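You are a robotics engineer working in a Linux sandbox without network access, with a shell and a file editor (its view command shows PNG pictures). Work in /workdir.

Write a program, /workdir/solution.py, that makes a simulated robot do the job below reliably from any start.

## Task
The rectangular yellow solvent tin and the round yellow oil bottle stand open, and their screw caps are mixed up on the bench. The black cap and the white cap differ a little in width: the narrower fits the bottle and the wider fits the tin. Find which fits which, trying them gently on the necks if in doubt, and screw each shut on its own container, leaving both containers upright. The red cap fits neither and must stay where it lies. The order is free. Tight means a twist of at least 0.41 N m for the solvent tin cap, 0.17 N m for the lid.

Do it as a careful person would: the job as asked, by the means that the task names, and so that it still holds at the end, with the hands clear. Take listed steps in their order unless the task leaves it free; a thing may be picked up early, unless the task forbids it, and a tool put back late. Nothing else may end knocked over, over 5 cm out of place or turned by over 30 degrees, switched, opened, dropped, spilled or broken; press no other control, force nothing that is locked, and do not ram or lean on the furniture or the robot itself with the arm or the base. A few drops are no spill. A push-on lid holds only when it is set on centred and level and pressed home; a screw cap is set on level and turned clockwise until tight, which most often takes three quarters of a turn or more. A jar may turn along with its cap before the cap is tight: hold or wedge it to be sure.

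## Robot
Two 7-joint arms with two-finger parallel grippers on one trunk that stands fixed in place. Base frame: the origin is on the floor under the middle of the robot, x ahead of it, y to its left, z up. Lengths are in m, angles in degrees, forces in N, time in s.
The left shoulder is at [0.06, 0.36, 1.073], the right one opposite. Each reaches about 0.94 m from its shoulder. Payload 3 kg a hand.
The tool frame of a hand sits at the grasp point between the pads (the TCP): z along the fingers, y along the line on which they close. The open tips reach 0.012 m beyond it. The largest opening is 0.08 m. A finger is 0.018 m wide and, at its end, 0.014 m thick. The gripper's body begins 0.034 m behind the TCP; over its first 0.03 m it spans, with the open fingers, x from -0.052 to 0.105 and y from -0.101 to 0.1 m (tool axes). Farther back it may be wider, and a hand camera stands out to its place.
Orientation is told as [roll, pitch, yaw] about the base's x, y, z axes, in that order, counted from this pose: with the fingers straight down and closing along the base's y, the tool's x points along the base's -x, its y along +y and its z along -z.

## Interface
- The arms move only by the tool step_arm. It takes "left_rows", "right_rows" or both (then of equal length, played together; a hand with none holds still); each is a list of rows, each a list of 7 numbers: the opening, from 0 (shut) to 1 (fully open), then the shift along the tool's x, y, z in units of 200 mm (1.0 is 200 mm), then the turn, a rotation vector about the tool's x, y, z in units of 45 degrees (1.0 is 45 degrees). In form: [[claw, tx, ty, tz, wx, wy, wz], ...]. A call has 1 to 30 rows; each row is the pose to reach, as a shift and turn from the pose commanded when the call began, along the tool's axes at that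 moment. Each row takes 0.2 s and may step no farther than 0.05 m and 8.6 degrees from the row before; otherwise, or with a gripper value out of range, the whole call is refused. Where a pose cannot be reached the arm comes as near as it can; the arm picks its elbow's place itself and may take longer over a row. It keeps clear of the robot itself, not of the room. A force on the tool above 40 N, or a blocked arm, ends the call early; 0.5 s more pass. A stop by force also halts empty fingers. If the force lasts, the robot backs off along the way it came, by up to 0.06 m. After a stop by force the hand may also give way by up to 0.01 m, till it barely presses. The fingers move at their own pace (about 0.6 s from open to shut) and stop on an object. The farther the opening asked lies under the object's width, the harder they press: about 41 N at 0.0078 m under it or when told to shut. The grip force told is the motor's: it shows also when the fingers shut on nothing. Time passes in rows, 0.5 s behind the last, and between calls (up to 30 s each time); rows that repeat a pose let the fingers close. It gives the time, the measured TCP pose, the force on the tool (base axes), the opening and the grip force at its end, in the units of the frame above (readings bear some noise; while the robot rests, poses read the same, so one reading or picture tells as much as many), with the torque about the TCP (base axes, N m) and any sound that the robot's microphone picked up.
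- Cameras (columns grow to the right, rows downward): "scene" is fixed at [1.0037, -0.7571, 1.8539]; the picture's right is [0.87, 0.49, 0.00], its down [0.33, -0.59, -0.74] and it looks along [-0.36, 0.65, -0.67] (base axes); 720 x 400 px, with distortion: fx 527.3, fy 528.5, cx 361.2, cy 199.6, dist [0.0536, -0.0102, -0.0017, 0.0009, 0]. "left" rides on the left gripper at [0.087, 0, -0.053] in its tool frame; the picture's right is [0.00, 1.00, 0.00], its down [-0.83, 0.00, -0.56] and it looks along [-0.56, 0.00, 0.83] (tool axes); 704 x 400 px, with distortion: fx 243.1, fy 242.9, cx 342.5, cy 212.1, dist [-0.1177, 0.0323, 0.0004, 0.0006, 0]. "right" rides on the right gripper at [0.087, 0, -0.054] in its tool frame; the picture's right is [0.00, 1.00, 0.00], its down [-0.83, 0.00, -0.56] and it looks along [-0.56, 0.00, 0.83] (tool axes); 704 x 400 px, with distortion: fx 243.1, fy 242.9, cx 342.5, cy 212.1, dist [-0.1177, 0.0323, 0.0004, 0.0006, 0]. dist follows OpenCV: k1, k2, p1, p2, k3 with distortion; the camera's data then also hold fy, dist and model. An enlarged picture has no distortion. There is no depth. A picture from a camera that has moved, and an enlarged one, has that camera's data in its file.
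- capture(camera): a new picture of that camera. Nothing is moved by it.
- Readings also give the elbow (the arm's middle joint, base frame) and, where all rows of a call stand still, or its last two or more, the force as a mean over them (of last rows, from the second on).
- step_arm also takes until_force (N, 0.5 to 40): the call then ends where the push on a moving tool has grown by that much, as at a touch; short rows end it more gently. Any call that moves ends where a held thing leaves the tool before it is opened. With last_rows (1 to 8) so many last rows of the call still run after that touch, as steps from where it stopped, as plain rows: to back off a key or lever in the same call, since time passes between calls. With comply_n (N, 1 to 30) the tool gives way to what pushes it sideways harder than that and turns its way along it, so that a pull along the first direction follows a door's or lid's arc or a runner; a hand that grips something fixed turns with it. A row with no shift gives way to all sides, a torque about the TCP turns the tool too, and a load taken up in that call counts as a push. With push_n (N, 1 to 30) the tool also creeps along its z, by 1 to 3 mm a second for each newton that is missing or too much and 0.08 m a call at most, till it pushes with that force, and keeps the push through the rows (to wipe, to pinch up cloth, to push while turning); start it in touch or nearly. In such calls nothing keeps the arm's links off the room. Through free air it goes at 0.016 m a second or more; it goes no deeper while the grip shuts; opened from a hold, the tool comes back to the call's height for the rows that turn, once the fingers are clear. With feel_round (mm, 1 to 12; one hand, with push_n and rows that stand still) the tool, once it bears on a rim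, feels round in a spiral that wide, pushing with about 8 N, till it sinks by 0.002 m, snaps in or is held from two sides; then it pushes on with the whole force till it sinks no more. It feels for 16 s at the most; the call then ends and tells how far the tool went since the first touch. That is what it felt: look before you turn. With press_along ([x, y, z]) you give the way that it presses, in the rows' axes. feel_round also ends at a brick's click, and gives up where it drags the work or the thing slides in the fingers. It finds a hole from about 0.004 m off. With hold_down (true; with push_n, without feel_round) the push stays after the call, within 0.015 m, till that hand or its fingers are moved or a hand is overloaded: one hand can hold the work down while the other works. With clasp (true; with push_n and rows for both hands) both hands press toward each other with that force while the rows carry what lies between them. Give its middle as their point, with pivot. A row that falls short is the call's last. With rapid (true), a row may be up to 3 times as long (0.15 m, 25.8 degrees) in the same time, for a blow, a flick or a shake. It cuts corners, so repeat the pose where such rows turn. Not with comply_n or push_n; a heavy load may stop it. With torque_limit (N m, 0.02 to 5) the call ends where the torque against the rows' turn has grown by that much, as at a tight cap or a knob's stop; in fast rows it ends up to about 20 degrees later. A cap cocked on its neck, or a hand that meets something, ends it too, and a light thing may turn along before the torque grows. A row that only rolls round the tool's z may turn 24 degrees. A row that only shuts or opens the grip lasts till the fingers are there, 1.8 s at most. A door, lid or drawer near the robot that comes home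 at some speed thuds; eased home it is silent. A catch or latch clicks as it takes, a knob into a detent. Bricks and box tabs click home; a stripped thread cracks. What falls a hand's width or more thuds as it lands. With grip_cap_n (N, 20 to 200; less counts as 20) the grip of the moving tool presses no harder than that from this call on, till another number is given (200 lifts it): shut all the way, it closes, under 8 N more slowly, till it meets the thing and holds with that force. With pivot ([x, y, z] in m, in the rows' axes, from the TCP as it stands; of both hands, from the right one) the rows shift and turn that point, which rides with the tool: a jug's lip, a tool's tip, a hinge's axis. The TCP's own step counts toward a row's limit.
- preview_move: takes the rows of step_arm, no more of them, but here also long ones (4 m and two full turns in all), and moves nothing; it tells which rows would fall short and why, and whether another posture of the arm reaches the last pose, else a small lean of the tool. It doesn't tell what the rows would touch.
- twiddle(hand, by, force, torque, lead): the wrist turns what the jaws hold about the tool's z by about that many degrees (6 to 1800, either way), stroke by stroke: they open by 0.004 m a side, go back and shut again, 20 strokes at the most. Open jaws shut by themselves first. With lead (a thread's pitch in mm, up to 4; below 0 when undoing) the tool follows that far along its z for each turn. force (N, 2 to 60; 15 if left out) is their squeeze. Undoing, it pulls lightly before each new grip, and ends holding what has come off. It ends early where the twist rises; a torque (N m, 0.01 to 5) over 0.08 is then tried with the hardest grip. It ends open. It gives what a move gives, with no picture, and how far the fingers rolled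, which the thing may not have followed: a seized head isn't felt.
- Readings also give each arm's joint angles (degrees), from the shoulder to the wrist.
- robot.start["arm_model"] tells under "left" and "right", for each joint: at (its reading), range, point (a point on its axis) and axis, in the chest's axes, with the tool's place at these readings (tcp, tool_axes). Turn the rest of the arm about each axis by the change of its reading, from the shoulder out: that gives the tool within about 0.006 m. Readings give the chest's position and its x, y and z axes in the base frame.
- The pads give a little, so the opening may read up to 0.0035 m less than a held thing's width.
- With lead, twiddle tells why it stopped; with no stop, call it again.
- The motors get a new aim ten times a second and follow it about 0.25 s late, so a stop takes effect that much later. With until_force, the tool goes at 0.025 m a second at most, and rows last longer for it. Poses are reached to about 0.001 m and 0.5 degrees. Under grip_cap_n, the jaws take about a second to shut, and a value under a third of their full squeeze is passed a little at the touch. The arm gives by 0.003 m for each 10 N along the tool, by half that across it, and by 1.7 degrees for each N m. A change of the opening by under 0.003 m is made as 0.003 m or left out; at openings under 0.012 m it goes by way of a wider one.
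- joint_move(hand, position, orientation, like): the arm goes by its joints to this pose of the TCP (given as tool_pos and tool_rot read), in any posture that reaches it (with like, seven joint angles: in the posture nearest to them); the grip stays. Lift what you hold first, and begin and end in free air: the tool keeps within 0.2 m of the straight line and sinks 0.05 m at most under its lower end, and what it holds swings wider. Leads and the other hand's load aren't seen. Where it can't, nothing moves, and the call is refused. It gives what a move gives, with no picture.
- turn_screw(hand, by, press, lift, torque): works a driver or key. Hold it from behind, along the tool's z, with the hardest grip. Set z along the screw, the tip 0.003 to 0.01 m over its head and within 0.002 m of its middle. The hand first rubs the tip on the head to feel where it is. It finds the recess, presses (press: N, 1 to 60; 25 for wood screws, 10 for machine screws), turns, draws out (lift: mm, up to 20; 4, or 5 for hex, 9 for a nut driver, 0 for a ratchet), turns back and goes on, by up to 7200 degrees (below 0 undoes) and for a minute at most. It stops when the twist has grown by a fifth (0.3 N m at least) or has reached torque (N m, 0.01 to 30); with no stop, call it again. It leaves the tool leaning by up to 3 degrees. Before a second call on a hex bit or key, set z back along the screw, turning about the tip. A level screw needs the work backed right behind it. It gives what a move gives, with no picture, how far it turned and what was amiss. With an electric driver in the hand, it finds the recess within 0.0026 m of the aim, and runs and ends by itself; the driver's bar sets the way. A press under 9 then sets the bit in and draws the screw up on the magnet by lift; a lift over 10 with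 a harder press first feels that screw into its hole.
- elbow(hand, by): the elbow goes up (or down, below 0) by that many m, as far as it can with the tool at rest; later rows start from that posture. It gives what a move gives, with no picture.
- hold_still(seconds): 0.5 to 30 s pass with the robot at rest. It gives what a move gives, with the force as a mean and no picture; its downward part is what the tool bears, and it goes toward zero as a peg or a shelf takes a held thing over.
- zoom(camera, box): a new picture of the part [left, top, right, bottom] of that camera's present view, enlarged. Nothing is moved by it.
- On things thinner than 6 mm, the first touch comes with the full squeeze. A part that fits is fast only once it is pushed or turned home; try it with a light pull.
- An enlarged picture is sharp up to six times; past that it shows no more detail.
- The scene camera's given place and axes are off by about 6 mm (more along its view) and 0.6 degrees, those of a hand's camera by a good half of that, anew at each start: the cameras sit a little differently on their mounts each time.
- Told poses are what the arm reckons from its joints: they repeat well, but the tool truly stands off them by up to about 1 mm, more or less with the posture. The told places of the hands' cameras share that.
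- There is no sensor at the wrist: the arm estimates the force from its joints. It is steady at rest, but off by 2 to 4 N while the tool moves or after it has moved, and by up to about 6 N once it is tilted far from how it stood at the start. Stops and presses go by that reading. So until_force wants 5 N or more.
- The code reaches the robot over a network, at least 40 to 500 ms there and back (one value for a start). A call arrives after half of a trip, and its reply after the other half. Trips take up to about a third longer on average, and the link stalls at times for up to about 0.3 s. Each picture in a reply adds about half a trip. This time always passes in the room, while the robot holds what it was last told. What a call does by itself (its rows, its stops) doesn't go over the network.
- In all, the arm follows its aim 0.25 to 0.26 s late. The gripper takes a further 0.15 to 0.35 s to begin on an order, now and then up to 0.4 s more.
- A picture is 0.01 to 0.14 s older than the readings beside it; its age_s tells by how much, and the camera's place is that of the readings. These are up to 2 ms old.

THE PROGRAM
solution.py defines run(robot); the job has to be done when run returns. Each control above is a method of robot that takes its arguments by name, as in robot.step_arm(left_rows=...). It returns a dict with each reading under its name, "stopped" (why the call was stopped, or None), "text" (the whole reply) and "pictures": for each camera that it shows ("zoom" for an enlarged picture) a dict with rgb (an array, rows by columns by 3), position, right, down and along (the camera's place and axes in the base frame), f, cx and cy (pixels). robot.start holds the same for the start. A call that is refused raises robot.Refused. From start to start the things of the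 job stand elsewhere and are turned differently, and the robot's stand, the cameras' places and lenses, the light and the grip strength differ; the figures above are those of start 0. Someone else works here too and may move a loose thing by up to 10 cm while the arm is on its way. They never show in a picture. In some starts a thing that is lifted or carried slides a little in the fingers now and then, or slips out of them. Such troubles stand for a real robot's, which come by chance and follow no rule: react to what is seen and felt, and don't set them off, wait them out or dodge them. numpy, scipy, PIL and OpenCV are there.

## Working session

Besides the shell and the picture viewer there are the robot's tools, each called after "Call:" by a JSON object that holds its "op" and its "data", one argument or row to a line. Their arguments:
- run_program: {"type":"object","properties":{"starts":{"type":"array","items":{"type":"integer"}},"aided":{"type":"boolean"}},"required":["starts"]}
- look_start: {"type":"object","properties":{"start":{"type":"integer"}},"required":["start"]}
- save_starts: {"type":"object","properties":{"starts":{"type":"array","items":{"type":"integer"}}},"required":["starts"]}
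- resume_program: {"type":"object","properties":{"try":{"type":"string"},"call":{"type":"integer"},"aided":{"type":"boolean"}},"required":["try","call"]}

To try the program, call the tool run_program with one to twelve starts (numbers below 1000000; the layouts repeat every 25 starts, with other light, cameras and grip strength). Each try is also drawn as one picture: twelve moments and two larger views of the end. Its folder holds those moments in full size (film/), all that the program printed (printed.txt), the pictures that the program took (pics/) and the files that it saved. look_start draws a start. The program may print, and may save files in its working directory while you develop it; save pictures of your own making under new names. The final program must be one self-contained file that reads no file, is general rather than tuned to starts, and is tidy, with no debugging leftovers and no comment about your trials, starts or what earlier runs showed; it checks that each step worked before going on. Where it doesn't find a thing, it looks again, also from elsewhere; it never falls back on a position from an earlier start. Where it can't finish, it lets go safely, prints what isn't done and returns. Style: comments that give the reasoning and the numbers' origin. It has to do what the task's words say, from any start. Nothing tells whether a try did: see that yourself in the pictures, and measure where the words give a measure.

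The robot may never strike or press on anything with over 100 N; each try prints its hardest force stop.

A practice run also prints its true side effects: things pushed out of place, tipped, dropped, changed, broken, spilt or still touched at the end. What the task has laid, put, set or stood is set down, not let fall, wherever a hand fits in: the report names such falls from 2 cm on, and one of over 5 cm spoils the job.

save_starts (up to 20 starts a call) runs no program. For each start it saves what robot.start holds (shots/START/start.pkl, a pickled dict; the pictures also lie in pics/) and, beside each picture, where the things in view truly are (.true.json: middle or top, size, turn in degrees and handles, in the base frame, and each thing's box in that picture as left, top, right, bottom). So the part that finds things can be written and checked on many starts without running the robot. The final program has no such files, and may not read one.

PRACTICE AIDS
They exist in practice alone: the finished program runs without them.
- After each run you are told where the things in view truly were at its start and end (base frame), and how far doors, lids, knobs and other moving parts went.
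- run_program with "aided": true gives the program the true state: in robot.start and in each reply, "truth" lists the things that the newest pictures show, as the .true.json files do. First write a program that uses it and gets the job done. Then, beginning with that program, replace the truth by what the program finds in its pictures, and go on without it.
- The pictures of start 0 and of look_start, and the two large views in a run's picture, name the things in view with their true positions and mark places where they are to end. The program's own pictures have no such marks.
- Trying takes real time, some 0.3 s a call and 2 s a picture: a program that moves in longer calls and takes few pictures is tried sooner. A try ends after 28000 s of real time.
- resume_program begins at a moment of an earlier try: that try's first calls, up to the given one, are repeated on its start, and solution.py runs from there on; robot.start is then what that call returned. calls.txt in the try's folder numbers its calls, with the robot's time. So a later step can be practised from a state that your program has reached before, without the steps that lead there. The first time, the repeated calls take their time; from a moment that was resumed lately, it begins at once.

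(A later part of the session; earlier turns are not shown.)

```bash
cd /workdir; wc -l src/*.py; cat src/a_head.py src/b_vision.py
```

```text
   67 src/a_head.py
  214 src/b_vision.py
  401 src/c_plan.py
  119 src/d_hands.py
  801 total
"""Screw the right cap on the solvent tin and on the oil bottle.

A container turns along with its cap long before the cap is tight, so one hand
holds it from the side while the other, pointing down, sets the cap on and
turns it. Both hands reach only the middle of the bench in these postures, so
a planner first works out which container has to be shifted where. Everything
is located with the hand cameras, and looked at again just before it is touched.

Lengths are in m, angles in degrees, forces in N, torques in N m.
"""
from collections import namedtuple
from functools import lru_cache
from itertools import chain, combinations, islice, product

import cv2
import numpy as np
from scipy import ndimage
from scipy.optimize import least_squares
from scipy.spatial.transform import Rotation

# ------------------------------------------------------------------ the things
# Measured sizes. Heights are above the floor.
BENCH = 0.86
TIN_HALF = (0.0555, 0.0305)
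TIN_PLATE = 1.029               # the grey top of the tin
TIN_NECK_OFFSET = 0.0275        # from the tin's middle, along its long side
BOTTLE_RADIUS = 0.031
JAR_RADIUS, JAR_TOP = 0.030, 0.93
RED_RADIUS, RED_TOP = 0.0175, 0.882
CAP_TOP = 0.875                                 # of either loose cap on the bench, to 1 mm
CAP_RADIUS = {'tin': 0.0165, 'bottle': 0.015}   # by the container that the cap fits
CAP_HEIGHT = {'tin': 0.014, 'bottle': 0.016}
RIM = {'tin': 1.043, 'bottle': 1.008}           # height of the neck's rim
MOUTH = {'tin': 0.01157, 'bottle': 0.01067}     # radius of the opening
CONTAINERS = ('tin', 'bottle')

# A thing's place. The tin's yaw points from its middle to its neck.
Thing = namedtuple('Thing', 'name x y yaw', defaults=(0.0,))


class Trouble(Exception):
    """A step did not work out; the hands withdraw and the job is planned anew."""


def heading(angle):
    """Level unit vector(s) at this angle from the base's x."""
    a = np.radians(angle)
    return np.stack([np.cos(a), np.sin(a), 0 * a], -1)


def wrap(angle, period=360.0):
    return (angle + period / 2) % period - period / 2


def axis_of(thing, z=0.0):
    """The point at height z on the axis of a cap or of a container's neck."""
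    offset = TIN_NECK_OFFSET if thing.name == 'tin' else 0.0
    return np.array([thing.x, thing.y, z]) + offset * heading(thing.yaw)


def box_distance(dx, dy, yaw, half):
    """Signed distance of points (dx, dy) from a turned rectangle at the origin."""
    c, s = np.cos(np.radians(yaw)), np.sin(np.radians(yaw))
    a, b = np.abs(dx * c + dy * s) - half[0], np.abs(dy * c - dx * s) - half[1]
    return np.hypot(np.maximum(a, 0), np.maximum(b, 0)) + np.minimum(np.maximum(a, b), 0)


# ---------------------------------------------------------------------- seeing
CELL = 0.0025
GRID_X, GRID_Y = np.meshgrid(np.arange(0.42, 1.0, CELL), np.arange(-0.65, 0.65, CELL), indexing='ij')
STRIP = (GRID_X > 0.66) & (GRID_X < 0.78) & (np.abs(GRID_Y) < 0.45)     # mostly bare wood


def ramp(value, zero, one):
    return np.clip((value - zero) / (one - zero), 0, 1)


def kernel_offsets(reach):
    n = int(np.ceil(reach / CELL))
    return np.mgrid[-n:n + 1, -n:n + 1] * CELL


def mean_over(image, kernel):
    kernel = kernel.astype(np.float32)
    return cv2.filter2D(image, -1, kernel / kernel.sum(), borderType=cv2.BORDER_CONSTANT)


def ring_mean(image, inner, outer):
    """For every cell of a plan, the mean over a ring (inner 0: a disc) around it."""
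    r = np.hypot(*kernel_offsets(outer))
    return mean_over(image, (r >= inner) & (r <= outer))


class Picture:
    """A picture with the geometry of its camera."""

    def __init__(self, data):
        self.rgb = data['rgb'].astype(np.float32)
        self.origin = np.array(data['position'])
        self.axes = np.array([data['right'], data['down'], data['along']])
        self.focal = np.array([data['f'], data.get('fy', data['f'])])
        self.centre = np.array([data['cx'], data['cy']])
        self.dist = data.get('dist', np.zeros(5))

    def pixels(self, points):
        q = (np.asarray(points) - self.origin) @ self.axes.T
        depth = np.maximum(q[..., 2], 1e-3)
        x, y = q[..., 0] / depth, q[..., 1] / depth
        k1, k2, p1, p2 = self.dist[:4]
        r2 = x * x + y * y
        gain = 1 + k1 * r2 + k2 * r2 * r2
        return np.stack([x * gain + 2 * p1 * x * y + p2 * (r2 + 2 * x * x),
                         y * gain + 2 * p2 * x * y + p1 * (r2 + 2 * y * y)], -1) * self.focal + self.centre

    def sample(self, image, points):
        """Values of an image of this picture at a 2-D array of points; 0 outside."""
        where = np.clip(self.pixels(points), -9, 9999).astype(np.float32)
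        return cv2.remap(image, where, None, cv2.INTER_LINEAR)


class View(Picture):
    """A whole hand picture, sorted by colour and laid out as plans of the bench.

    Colours are log ratios against the bench's wood, which cancels the light and
    the camera's cast. Against wood, blue/green is about +0.4 for anything grey,
    +0.2 for the floor and below -0.7 for the yellow containers; red/green is
    about -0.2 for grey and +1 for the red cap.
    """
    FINGER_ROW = 280        # the camera's own fingers fill the rows from here on

    def __init__(self, data, wood=None):
        super().__init__(data)
        log = np.log(cv2.GaussianBlur(self.rgb, (0, 0), 0.6) + 4)
        tone = np.dstack([log[..., 0] - log[..., 1], log[..., 2] - log[..., 1], log[..., 1]])
        seen = np.ones(tone.shape[:2], np.float32)
        seen[self.FINGER_ROW:] = 0
        self.layers = {'seen': seen}
        self.plans = {}
        strip = self.sample(tone, self.cells(BENCH))[STRIP & (self.plan('seen', BENCH) > 0.99)]
        self.wood = np.median(strip[:, :2], 0) if wood is None else wood
        red, blue = tone[..., 0] - self.wood[0], tone[..., 1] - self.wood[1]
        woody = ramp(np.abs(red), 0.14, 0.08) * ramp(blue, 0.14, 0.08) * ramp(blue, -0.35, -0.2)
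        light = tone[..., 2] - np.median(tone[..., 2][woody > 0.5])
        grey = ramp(blue, 0.16, 0.28) * ramp(red, -0.04, -0.11)
        self.layers.update(
            light=light,
            wood=woody * ramp(light, -0.8, -0.6),
            yellow=ramp(blue, -0.3, -0.5) * ramp(red, 0.25, 0.12),
            metal=grey * ramp(light, -1.0, -0.7),
            white=grey * ramp(light, -0.4, -0.15),
            black=ramp(blue, 0.0, 0.15) * ramp(red, 0.15, 0.05) * ramp(light, -0.3, -0.55),
            red=ramp(red, 0.3, 0.6) * ramp(blue, -0.2, 0.0))

    @staticmethod
    def cells(z):
        return np.dstack([GRID_X, GRID_Y, np.full_like(GRID_X, z)])

    def plan(self, layer, z):
        """A layer seen from straight above, true to scale for whatever is at height z."""
        if (layer, z) not in self.plans:
            image = (self.layers[layer] * self.layers['seen']).astype(np.float32)
            self.plans[layer, z] = self.sample(image, self.cells(z))
        return self.plans[layer, z]


def peak(scores):
    """(x, y, height) of the best cell of several views' score plans.

    The two best views count, since one thing may hide another in the rest.
    """
    score = np.sort(scores, 0)[-2:].mean(0)
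    i, j = np.unravel_index(np.argmax(score), score.shape)
    near = (np.hypot(GRID_X - GRID_X[i, j], GRID_Y - GRID_Y[i, j]) < 0.012) & (score >= score[i, j] - 0.04)
    return float(GRID_X[near].mean()), float(GRID_Y[near].mean()), float(score[i, j])


def find_cap(views, colour):
    """A disc of the cap's colour and size, with none of that colour but wood round it."""
    r, z = (RED_RADIUS, RED_TOP) if colour == 'red' else (0.0158, CAP_TOP)
    scores = []
    for view in views:
        own = view.plan(colour, z)
        disc = ring_mean(own, 0, r - 0.001) - 1.5 * ring_mean(own, r + 0.005, r + 0.012)
        scores.append(disc * ramp(ring_mean(view.plan('wood', z), r + 0.005, r + 0.015), -0.5, 0.4))
    x, y, score = peak(scores)
    return Thing(colour, x, y), score


def find_tin(views):
    """A grey rectangle of the tin's size at the tin's height, with the tin's body under it."""
    dx, dy = kernel_offsets(0.08)
    tops = [view.plan('metal', TIN_PLATE) for view in views]
    feet = [ramp(ring_mean(view.plan('yellow', BENCH) + view.plan('metal', BENCH), 0, 0.025), 0.0, 0.5)
            for view in views]

    def match(yaw):
        edge = box_distance(dx, dy, yaw, TIN_HALF)
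        kernel = np.where(np.abs(edge) < 0.012, -np.sign(edge), 0).astype(np.float32)
        kernel[kernel > 0] /= (kernel > 0).sum()
        kernel[kernel < 0] /= (kernel < 0).sum()
        x, y, score = peak([cv2.filter2D(top, -1, kernel, borderType=cv2.BORDER_CONSTANT) * foot
                            for top, foot in zip(tops, feet)])
        return score, x, y, yaw

    rough = max(map(match, range(0, 180, 12)))[3]
    score, x, y, yaw = max(map(match, range(rough - 6, rough + 7)))

    def yellow_inside(tin):
        spot = axis_of(tin)
        mouth = np.hypot(GRID_X - spot[0], GRID_Y - spot[1]) < 0.015
        return sum((view.plan('seen', RIM['tin']) - view.plan('metal', RIM['tin']))[mouth].mean() for view in views)

    return max((Thing('tin', x, y, float(wrap(yaw + turn))) for turn in (0, 180)), key=yellow_inside), score


def find_bottle(views, tin):
    """Yellow at the bottle's shoulder, neck and foot, and no wider; the tin's yellow is left out."""
    scores = []
    for view in views:
        yellow = view.layers['yellow'] * view.layers['seen']
        if tin:
            corners = [[tin.x, tin.y, z] + a * (TIN_HALF[0] + 0.004) * heading(tin.yaw)
                       + b * (TIN_HALF[1] + 0.004) * heading(tin.yaw + 90)
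                       for a, b, z in product((-1, 1), (-1, 1), (BENCH, TIN_PLATE))]
            outline = np.clip(view.pixels(corners), -9999, 9999).astype(np.int32)
            cv2.fillConvexPoly(yellow, cv2.convexHull(outline), 0.0)
        foot, shoulder, neck = (view.sample(yellow, view.cells(z)) for z in (BENCH + 0.005, 0.96, 1.0))
        scores.append(0.6 * ring_mean(shoulder, 0, 0.029) - 0.3 * ring_mean(shoulder, 0.034, 0.044)
                      + 0.2 * ring_mean(foot, 0, 0.029) + 0.2 * ring_mean(neck, 0, 0.011))
    x, y, score = peak(scores)
    return Thing('bottle', x, y), score


def find_jar(views):
    """Of the clear glass jar only the rim shows, as a thin dark ring."""
    scores = []
    for view in views:
        lines = cv2.morphologyEx(view.layers['light'], cv2.MORPH_BLACKHAT, np.ones((5, 5), np.uint8))
        view.layers['lines'] = ramp(lines, 0.06, 0.25)
        plan = view.plan('lines', JAR_TOP)
        ring = ring_mean(plan, JAR_RADIUS - 0.003, JAR_RADIUS + 0.001) \
            - 0.6 * (ring_mean(plan, 0.015, JAR_RADIUS - 0.006) + ring_mean(plan, JAR_RADIUS + 0.004, 0.042))
        scores.append(ndimage.maximum_filter(ring, 3) * ramp(ring_mean(view.plan('wood', JAR_TOP), 0, 0.045), 0.3, 0.6))
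    x, y, score = peak(scores)
    return Thing('jar', x, y), score


def edges_along(picture, image, points, normals, reach):
    """Sub-pixel offset of the steepest rise of the image along each normal, and that rise."""
    steps = np.linspace(-reach, reach, 41)
    profile = picture.sample(image, points[:, None] + steps[:, None] * normals[:, None])
    slope = np.gradient(profile, axis=1)
    best = np.clip(np.argmax(slope, 1), 1, len(steps) - 2)
    before, top, after = (slope[np.arange(len(best)), best + k] for k in (-1, 0, 1))
    shift = np.clip(0.5 * (after - before) / np.maximum(2 * top - before - after, 1e-6), -1, 1)
    return steps[best] + shift * (steps[1] - steps[0]), top


def fit_circle(picture, guess, radius, dark_inside, reach=0.012):
    """Centre and radius of a level circle at the guess's height, or None if there is none."""
    image = cv2.GaussianBlur(np.log(picture.rgb.mean(2) + 10), (0, 0), 1.2) * (1 if dark_inside else -1)
    normals = heading(np.arange(0, 360, 5.0))

    # Every shift and a few sizes are tried for the ring with the most edge under it.
    step = 0.0004
    span = np.arange(-reach, reach, step)
    centres = guess + np.stack(np.meshgrid(span, span, [0.0]), -1).reshape(-1, 1, 3)
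    best = (-1.0,)
    for r in radius * np.arange(0.88, 1.13, 0.03):
        rise = picture.sample(image, centres + (r + step) * normals) - picture.sample(image, centres + (r - step) * normals)
        score = np.tanh(rise / 0.25).mean(1)
        best = max(best, (score.max(), int(score.argmax()), r))
    score, centre, r = best[0], centres[best[1], 0], best[2]

    for window in (0.001, 0.0005):
        offset, _ = edges_along(picture, image, centre + r * normals, normals, window)
        fit = least_squares(lambda p: normals[:, :2] @ p[:2] + p[2] - offset, np.zeros(3), loss='cauchy', f_scale=0.0001)
        centre, r = centre + [*fit.x[:2], 0], r + fit.x[2]
    return centre, r, score, np.mean(np.abs(fit.fun) < 0.00025)
```

```bash
cd /workdir; cat src/c_plan.py
```

```text
# ------------------------------------------------------------------- the robot
SIDE = {'left': 1, 'right': -1}
OTHER = {'left': 'right', 'right': 'left'}
UPPER_ARM, FOREARM = 0.3266, 0.3928     # shoulder to elbow to wrist, from the arm's model
STRETCH = 0.71                          # just short of their sum, the straight arm

# A hand's pose. With pitch 0 the fingers point down; with more they lean towards
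# the heading `yaw`. The camera rides on the side opposite to that heading.
Pose = namedtuple('Pose', 'x y z yaw pitch', defaults=(0.0,))

OPEN, AJAR = 0.08, 0.054                # finger openings: for a container's body, for a cap or neck
CLEAR = 1.075                           # nothing on the bench's front strip is this high
PINCH_Z = {'tin': 1.046, 'bottle': 1.008, 'white': 0.875, 'black': 0.875}   # fingertips 3 mm off what is below
TIN_BODY_Z = 1.021                      # the hand then just clears the tin's cap
# The holding hand comes in almost level, camera down. At this pitch and these heights
# its camera clears the bench and its back clears the fingers that turn the cap.
HOLD_PITCH = 70.0
HOLD_Z = {'tin': 0.975, 'bottle': 0.953}
HOLD_BACK = {'tin': 0.036, 'bottle': 0.004}     # grip this far short of the container's middle
SWING = 30.0                            # the turning fingers have this much room either way
SEAT_Z = {'tin': 1.0526, 'bottle': 1.0144}      # TCP when a cap has sunk to the start of the thread
SIGHT = 0.055                           # from this high over a neck a held cap does not hide it


def shoulder(hand):
    return np.array([0.06, 0.36 * SIDE[hand], 1.073])


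def tool_axes(yaw, pitch):
    """Rotation matrices (columns: the tool's x, y, z) for a yaw and pitch."""
    lean = np.radians(pitch)[..., None]
    y = heading(np.asarray(yaw) + 90.0)
    z = np.sin(lean) * heading(yaw) - np.cos(lean) * np.array([0, 0, 1.0])
    return np.stack([np.cross(y, z), y, z], -1)


@lru_cache(None)
def hand_points(opening):
    """Points on the outline of a hand, in its tool frame."""
    half = opening / 2
    fingers = [(x, s * (half + out), z) for x in (-0.009, 0.009) for s in (-1, 1)
               for out, z in ((0.0, 0.012), (0.014, 0.012), (0.026, -0.022))]
    body = [(s * x, y, z) for s in (-1, 1) for y in np.linspace(-0.104, 0.104, 9)
            for x, z in ((0.018, -0.034), (0.026, -0.06), (0.03, -0.1))]
    back = list(product([-0.052], (-0.016, 0.016), (-0.048, -0.084)))
    camera = list(product((0.075, 0.111), (-0.018, 0.018), (-0.047, -0.083)))
    return np.array(fingers + body + back + camera)


def hover(pose):
    """The pose straight above, with the whole hand clear of everything on the bench."""
    lowest = (hand_points(OPEN) @ tool_axes(pose.yaw, pose.pitch)[2]).min()
    return pose._replace(z=round(CLEAR + 0.01 - lowest, 3))


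def between(way, step, turn):
    """The poses along straight lines through the given ones, this finely spaced."""
    way = np.array(way, float)
    poses = [way[:1]]
    for a, b in zip(way, way[1:]):
        n = max(1, int(np.ceil(max(np.linalg.norm(b[:3] - a[:3]) / step, np.linalg.norm(b[3:] - a[3:]) / turn))))
        poses.append(np.linspace(a, b, n + 1)[1:])
    return np.concatenate(poses)


def unit(vectors):
    return vectors / np.linalg.norm(vectors, axis=-1, keepdims=True)


def dot(a, b):
    return (a * b).sum(-1, keepdims=True)


def arm_balls(hand, poses, opening):
    """Balls (x, y, z, r) that fill the hand and forearm in these poses, and the reach to spare.

    The arm keeps its elbow up, in the upright plane through shoulder and wrist.
    """
    tcp, axes = poses[:, :3], tool_axes(poses[:, 3], poses[:, 4])
    z = axes[:, :, 2]
    forearm = unit(tcp - shoulder(hand))
    for _ in range(3):      # the wrist lies 0.207 behind the TCP and 0.088 towards the elbow
        wrist = tcp - 0.207 * z - 0.088 * unit(forearm - dot(forearm, z) * z)
        span = np.linalg.norm(wrist - shoulder(hand), axis=1, keepdims=True)
        ahead = (wrist - shoulder(hand)) / span
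        up = unit([0, 0, 1] - ahead[:, 2:] * ahead)
        # The forearm's axis passes 0.0825 above the elbow joint, which dips it by 0.21 rad more.
        dip = np.arccos(np.minimum((span ** 2 + FOREARM ** 2 - UPPER_ARM ** 2) / (2 * span * FOREARM), 1)) + 0.21
        forearm = np.cos(dip) * ahead - np.sin(dip) * up
    inward = SIDE[hand] * unit(np.cross(z, forearm))     # the wrist's housing stands out to this side
    links = [(tcp - back * z, 0.048) for back in (0.14, 0.19, 0.24)]
    links += [(wrist - back * forearm + out * inward, r) for back, out, r in (
        (0, 0, 0.058), (0, 0.075, 0.058), (0.08, 0.085, 0.045), (0.16, 0.06, 0.05),
        (0.22, 0, 0.06), (0.3, 0, 0.06))]
    points = tcp[:, None] + hand_points(opening) @ axes.transpose(0, 2, 1)
    balls = [np.c_[points.reshape(-1, 3), np.zeros(points.size // 3)]]
    balls += [np.c_[centres, np.full(len(centres), r)] for centres, r in links]

    # The last joint has -119 to 209 degrees; the wrist must not come near straight.
    roll = SIDE[hand] * (np.degrees(np.arctan2(ahead[:, 1], ahead[:, 0])) - poses[:, 3])
    if roll.min() < -95 or roll.max() > 188 or dot(forearm, z).max() > 0.92:
        return np.concatenate(balls), -1.0
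    return np.concatenate(balls), STRETCH - span.max()


# -------------------------------------------------------------------- planning
# For the room that a motion needs, everything is a set of upright columns (x, y, z, r):
# z is the top of a standing thing, and the underside of a moving one.
TIGHT, ROOMY = 0.007, 0.03      # less room than the first is refused, more than the second is not sought
LOW, HIGH = 0.015, 0.034        # things are carried just off the bench, or else just over the caps

Sweep = namedtuple('Sweep', 'hand way opening')         # a hand going through some poses
Haul = namedtuple('Haul', 'name way')                   # a thing going through some (x, y, z, yaw)
Grasp = namedtuple('Grasp', 'cost hand pose opening')
Shift = namedtuple('Shift', 'cost thing goal grasp way')
Closing = namedtuple('Closing', 'cost thing hand yaw grasp')    # the hand that turns, the other's yaw


def footprint(name):
    """Discs (along, across, r) that cover a thing's outline."""
    if name == 'tin':
        return [(a, 0, 0.0305) for a in (-0.025, 0, 0.025)] + list(product((-0.0455, 0.0455), (-0.0205, 0.0205), [0.011]))
    return [(0, 0, {'bottle': BOTTLE_RADIUS, 'red': RED_RADIUS}.get(name, CAP_RADIUS['tin']))]


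def placed(name, places):
    """The footprint's columns at each (x, y, z, yaw)."""
    ahead, aside = heading(places[:, 3]), heading(places[:, 3] + 90)
    return np.concatenate([np.c_[places[:, :3] + along * ahead + across * aside, np.full(len(places), r)]
                           for along, across, r in footprint(name)])


@lru_cache(4096)
def standing(thing):
    """The columns of a thing on the bench (a container: with its cap), or of a hand at rest."""
    if isinstance(thing, Sweep):
        balls, _ = arm_balls(thing.hand, np.array(thing.way), thing.opening)
        return balls + np.outer(balls[:, 3], [0, 0, 1, 0]) + [0, 0, 0, 0.008]
    top = {'tin': TIN_PLATE + 0.002, 'bottle': 0.985, 'red': RED_TOP}.get(thing.name, CAP_TOP + 0.001)
    body = placed(thing.name, np.array([[thing.x, thing.y, top, thing.yaw]]))
    if thing.name in CONTAINERS:
        return np.vstack([body, [*axis_of(thing, RIM[thing.name] + 0.007), 0.017]])
    return body


@lru_cache(1024)
def moving(motion):
    """The columns that a motion passes through, and the room that the arm's reach leaves it."""
    if isinstance(motion, Haul):
        return placed(motion.name, between(motion.way, 0.015, 10)), ROOMY
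    balls, spare = arm_balls(motion.hand, between(motion.way, 0.03, 12), motion.opening)
    balls[:, 2] -= balls[:, 3]
    return balls[balls[:, 2] < 1.2], 3 * spare if balls[:, 2].min() > BENCH + 0.001 else -1.0


@lru_cache(1 << 19)
def gap(motion, obstacle):
    a, b = moving(motion)[0][:, None], standing(obstacle)
    beside = np.hypot(a[..., 0] - b[:, 0], a[..., 1] - b[:, 1]) - a[..., 3] - b[:, 3]
    return float(np.maximum(beside, a[..., 2] - b[:, 2]).min())


def price(room):
    """What scant room costs; one shift of a thing costs about 1."""
    return np.inf if room < TIGHT else 0.6 * max((ROOMY - room) / (ROOMY - TIGHT), 0) ** 2


def distance(a, b):
    return float(np.hypot(a.x - b.x, a.y - b.y))


def astray(thing, home):
    """Is a container too far from where it belongs? The job allows 5 cm and 30 degrees."""
    return distance(thing, home) > 0.035 or abs(wrap(thing.yaw - home.yaw)) > 20


def carried(pose, thing, place):
    """The pose of a hand that holds a thing, once the thing is at this (x, y, yaw) instead."""
    x, y, yaw = place
    turn = wrap(yaw - thing.yaw)
    arm = Rotation.from_euler('z', turn, degrees=True).apply([pose.x - thing.x, pose.y - thing.y, 0])
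    return pose._replace(x=x + arm[0], y=y + arm[1], yaw=pose.yaw + turn)


def stance(thing, hand, yaw):
    """Poses of the holding hand and of the turning one, whose camera stays on the side away from it."""
    hold = Pose(*([thing.x, thing.y, HOLD_Z[thing.name]] - HOLD_BACK[thing.name] * heading(yaw)), yaw, HOLD_PITCH)
    return hold, Pose(*axis_of(thing, SEAT_Z[thing.name]), yaw - 180 * SIDE[hand])


def besides(world, name):
    return [thing for thing in world.values() if thing.name != name]


class Planner:
    """Finds which things to shift so that a container can be closed, and how to put them back.

    A world is a dict of the things on the bench, by name.
    """

    def __init__(self, bare, edge, caps, homes):
        self.edge = edge        # x of the bench's front edge
        self.caps = caps        # the cap's colour for each container still open
        self.homes = homes      # where the containers belong
        self.free = ndimage.distance_transform_edt(bare | (GRID_X < edge + 0.01)) * CELL
        self.fixed_room = lru_cache(None)(self.fixed_room)

    def fixed_room(self, motion):
        """Room against reach, the bench's edge and all that is not bare wood, taken as high as the jar."""
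        columns, spare = moving(motion)
        cell = [(columns[:, 0] - GRID_X[0, 0]) / CELL, (columns[:, 1] - GRID_Y[0, 0]) / CELL]
        beside = ndimage.map_coordinates(self.free, cell, order=0, mode='nearest') - columns[:, 3]
        if isinstance(motion, Haul):
            spare = (columns[:, 0] - columns[:, 3]).min() - self.edge - 0.005
        return float(min(spare, np.maximum(beside, columns[:, 2] - JAR_TOP).min()))

    def room(self, motion, obstacles):
        room = self.fixed_room(motion)
        for obstacle in obstacles:
            if room < TIGHT:
                break
            room = min(room, gap(motion, obstacle))
        return room

    def fits(self, world, goal):
        return self.room(Haul(goal.name, ((goal.x, goal.y, BENCH, goal.yaw),)), besides(world, goal.name)) > 2 * TIGHT

    def grasps(self, world, thing, hands, pitches):
        """The ways to take a thing from above, cheapest first. A leaning hand reaches farther."""
        found = []
        for hand, pitch in product(hands, pitches):
            pinch = Pose(*axis_of(thing, PINCH_Z[thing.name] + (0.002 if pitch else 0)), 0, pitch)
            if thing.name != 'tin':
                poses = [(0.0, pinch._replace(yaw=yaw), AJAR) for yaw in range(-195, 196, 15)]
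            else:
                # The neck is off centre: the tin hangs level from it only if the fingers close lengthwise.
                poses = [(0.3, pinch._replace(yaw=thing.yaw + turn), AJAR) for turn in (-270, -90, 90, 270)]
                body = Pose(thing.x, thing.y, TIN_BODY_Z + (0.006 if pitch else 0), 0, pitch)
                poses += [(0.0, body._replace(yaw=thing.yaw + turn), OPEN) for turn in (-360, -180, 0, 180, 360)
                          if abs(pitch) <= 20 or pitch == (35 if turn % 360 == 0 else -35)]
            for cost, pose, opening in poses:
                cost += price(self.room(Sweep(hand, (hover(pose), pose), opening), besides(world, thing.name)))
                if cost < np.inf:
                    found.append(Grasp(cost + 0.007 * abs(pitch) + 0.0002 * abs(pose.yaw), hand, pose, opening))
        return sorted(found)

    def closing(self, world, name):
        """The cheapest way to close this container where it stands, or None."""
        thing, others, found = world[name], besides(world, name), []
        for hand, side in SIDE.items():
            # The holding hand has to point across the robot's middle, else its wrist is at its limits.
            for across in [side * thing.yaw % 180] if name == 'tin' else (60, 75, 90):
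                if not 52 <= across <= 100:
                    continue
                hold, turn = stance(thing, hand, side * across)
                low = turn._replace(z=turn.z - 0.003)
                turning = Sweep(hand, (turn._replace(z=RIM[name] + SIGHT + 0.01), low._replace(yaw=turn.yaw + SWING),
                                       low._replace(yaw=turn.yaw - SWING)), AJAR)
                holding = Sweep(OTHER[hand], (hold,), OPEN)
                cost = 0.005 * abs(across - 75) + price(self.room(turning, others))
                if cost == np.inf or self.room(holding, others) < TIGHT:
                    continue
                cost += price(self.room(holding, others))
                if self.caps[name] not in world:
                    found.append(Closing(cost, thing, hand, side * across, None))
                    continue
                for grasp in self.grasps(world, world[self.caps[name]], [hand], [0]):
                    if gap(Sweep(hand, (hover(turn), hover(grasp.pose), grasp.pose), AJAR), holding) > 2 * TIGHT:
                        found.append(Closing(cost + grasp.cost, thing, hand, side * across, grasp))
                        break
        return min(found, key=lambda closing: closing.cost, default=None)

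    def hauls(self, world, thing, goal):
        """(cost, way) for carrying a thing: straight or by one corner, turning on the first or last leg."""
        start, end = np.array([thing.x, thing.y]), np.array([goal.x, goal.y])
        yaws = (thing.yaw, thing.yaw + wrap(goal.yaw - thing.yaw))
        corners = [start, end] + [np.array([self.edge + x, y]) for x in (0.05, 0.12, 0.19)
                                  for y in {start[1], end[1], (start[1] + end[1]) / 2}]
        found = []
        for lift, corner, yaw in product((LOW, HIGH), corners, set(yaws)):
            way = tuple((*xy, BENCH + lift, a) for xy, a in ((start, yaws[0]), (corner, yaw), (end, yaws[1])))
            motions = [Haul(thing.name, part) for part in (way, way[:1], way[2:])]
            rooms = [map(self.fixed_room, motions)] + [[gap(m, t) for m in motions] for t in besides(world, thing.name)]
            # Where it stands tight at either end, it has only to get no nearer on the way.
            room = min(during if during < min(ends) - 0.002 else max(during, 2 * TIGHT) for during, *ends in rooms)
            if room >= TIGHT:
                length = np.linalg.norm(corner - start) + np.linalg.norm(end - corner)
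                found.append((length + price(room) + (0.6 if lift == HIGH else 0), way))
        return sorted(found)[:4]

    def shift(self, world, goal):
        """A cheap way to bring a thing to its goal, or None."""
        thing, others = world[goal.name], besides(world, goal.name)

        def landing(grasp):
            down = carried(grasp.pose, thing, goal[1:])
            return price(self.room(Sweep(grasp.hand, (hover(down), down), grasp.opening), others))

        grasps = self.grasps(world, thing, SIDE, (0, 20, -20, 35, -35, 45, -45))
        grasps = sorted((grasp.cost + landing(grasp), grasp) for grasp in grasps)
        grasps = [(cost, grasp) for cost, grasp in grasps[:8] if cost < np.inf]
        for haul_cost, places in self.hauls(world, thing, goal) if grasps else ():
            for cost, grasp in grasps:
                way = tuple(carried(grasp.pose._replace(z=grasp.pose.z + z - BENCH), thing, (x, y, yaw))
                            for x, y, z, yaw in between(places, 0.05, 15))
                if self.room(Sweep(grasp.hand, way, grasp.opening), others) >= TIGHT:
                    return Shift(1 + self.detour(thing, goal) + haul_cost + cost, thing, goal, grasp, way)
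        return None

    def detour(self, thing, goal):
        """The later shifts that this one makes needful (1) or needless (-1)."""
        home = self.homes.get(thing.name)
        return int(astray(goal, home)) - int(astray(thing, home)) if home else 0

    def bother(self, thing, goal):
        return self.detour(thing, goal) + distance(thing, goal) + 0.001 * abs(wrap(goal.yaw - thing.yaw))

    def places(self, thing, width, step, yaws):
        """A lattice over the bench's front strip, handiest places first. The tin may turn to these yaws."""
        xs = (np.round(self.edge, 2) + np.arange(0.04, 0.24, step)).round(3)
        ys = np.arange(-width, width + 0.001, 1.25 * step).round(3)
        yaws = [thing.yaw + wrap(yaw - thing.yaw, 180) for yaw in yaws] if thing.name == 'tin' else [0]
        goals = [Thing(thing.name, x, y, round(wrap(yaw), 1)) for x, y, yaw in product(xs, ys, yaws)]
        return sorted(goals, key=lambda goal: self.bother(thing, goal))

    def parkings(self, world, name):
        thing, home = world[name], self.homes.get(name)
        goals = ([home] if home and astray(thing, home) else []) + self.places(thing, 0.5, 0.04, (thing.yaw, 90))
        return (goal for goal in goals if goal == home and self.vacant(world, goal) or self.fits(world, goal))

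    @staticmethod
    def vacant(world, goal):
        """A container's own place need only be free; it has stood there before."""
        stand = Haul(goal.name, ((goal.x, goal.y, BENCH, goal.yaw),))
        return all(gap(stand, thing) > TIGHT for thing in besides(world, goal.name))

    def outcome(self, world, station, blockers):
        """The closing at a station once the blockers are out of the way, or None."""
        final = {name: thing for name, thing in world.items() if name not in blockers}
        if station != world[station.name] and not self.fits(final, station):
            return None
        return self.closing({**final, station.name: station}, station.name)

    def arrange(self, world, station, blockers):
        """The shifts that move the blockers aside and the container to its station, then the closing."""
        if not blockers and station == world[station.name]:
            return [self.outcome(world, station, ())]
        for name in blockers + (station.name,) * (station != world[station.name]):
            rest = tuple(other for other in blockers if other != name)
            goals = self.parkings(world, name) if name in blockers else [station] * self.fits(world, station)
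            helpful = ((self.outcome({**world, name: goal}, station, rest), goal) for goal in goals)
            helpful = ((closing.cost + self.bother(world[name], goal), goal) for closing, goal in helpful if closing)
            for _, goal in spread(sorted(islice(helpful, 26))):
                shift = self.shift(world, goal)
                steps = shift and self.arrange({**world, name: goal}, station, rest)
                if steps:
                    return [shift] + steps
        return None

    def close_one(self, world):
        """Steps that end with one more container closed, with as few shifts as can be found; or None."""
        for shifts in range(5):
            options = []
            for name in self.caps:
                thing = world[name]
                movable = [other for other in world if other not in (name, 'red')]
                stations = self.places(thing, 0.25, 0.02, (60, 75, 90, 105, 120)) if shifts else []
                for station, blockers in chain(product([thing], combinations(movable, shifts)),
                                               product(stations, combinations(movable, max(shifts - 1, 0)))):
                    closing = self.outcome(world, station, blockers)
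                    if closing:
                        options.append((closing.cost + self.bother(thing, station), station, blockers))
            plans = (self.arrange(world, station, blockers) for _, station, blockers in spread(sorted(options)))
            plans = list(islice(filter(None, plans), 5))
            if plans:
                return min(plans, key=lambda steps: sum(step.cost for step in steps))
        return None

    def put_back(self, world, spare=1):
        """Shifts that bring the containers home, with at most `spare` stops on the way; or None."""
        away = [name for name in CONTAINERS if astray(world[name], self.homes[name])]
        if not away:
            return []
        direct = [home._replace(x=home.x + dx, y=home.y + dy) for dx, dy in ((0, 0), (-0.02, 0), (0, 0.02), (0, -0.02))
                  for home in map(self.homes.get, away)]
        direct = [(goal, spare) for goal in direct
                  if self.fits(world, goal) or goal == self.homes[goal.name] and self.vacant(world, goal)]
        stops = ((goal, spare - 1) for name in CONTAINERS if spare for goal in list(self.parkings(world, name))[::5])
        for goal, left in chain(direct, stops):
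            shift = self.shift(world, goal)
            steps = shift and self.put_back({**world, goal.name: goal}, left)
            if steps is not None:
                return [shift] + steps
        return None


def spread(options):
    """Options next to each other in a ranking tend to fail alike, so ever more of them are skipped."""
    return [options[i * i] for i in range(20) if i * i < len(options)]
```

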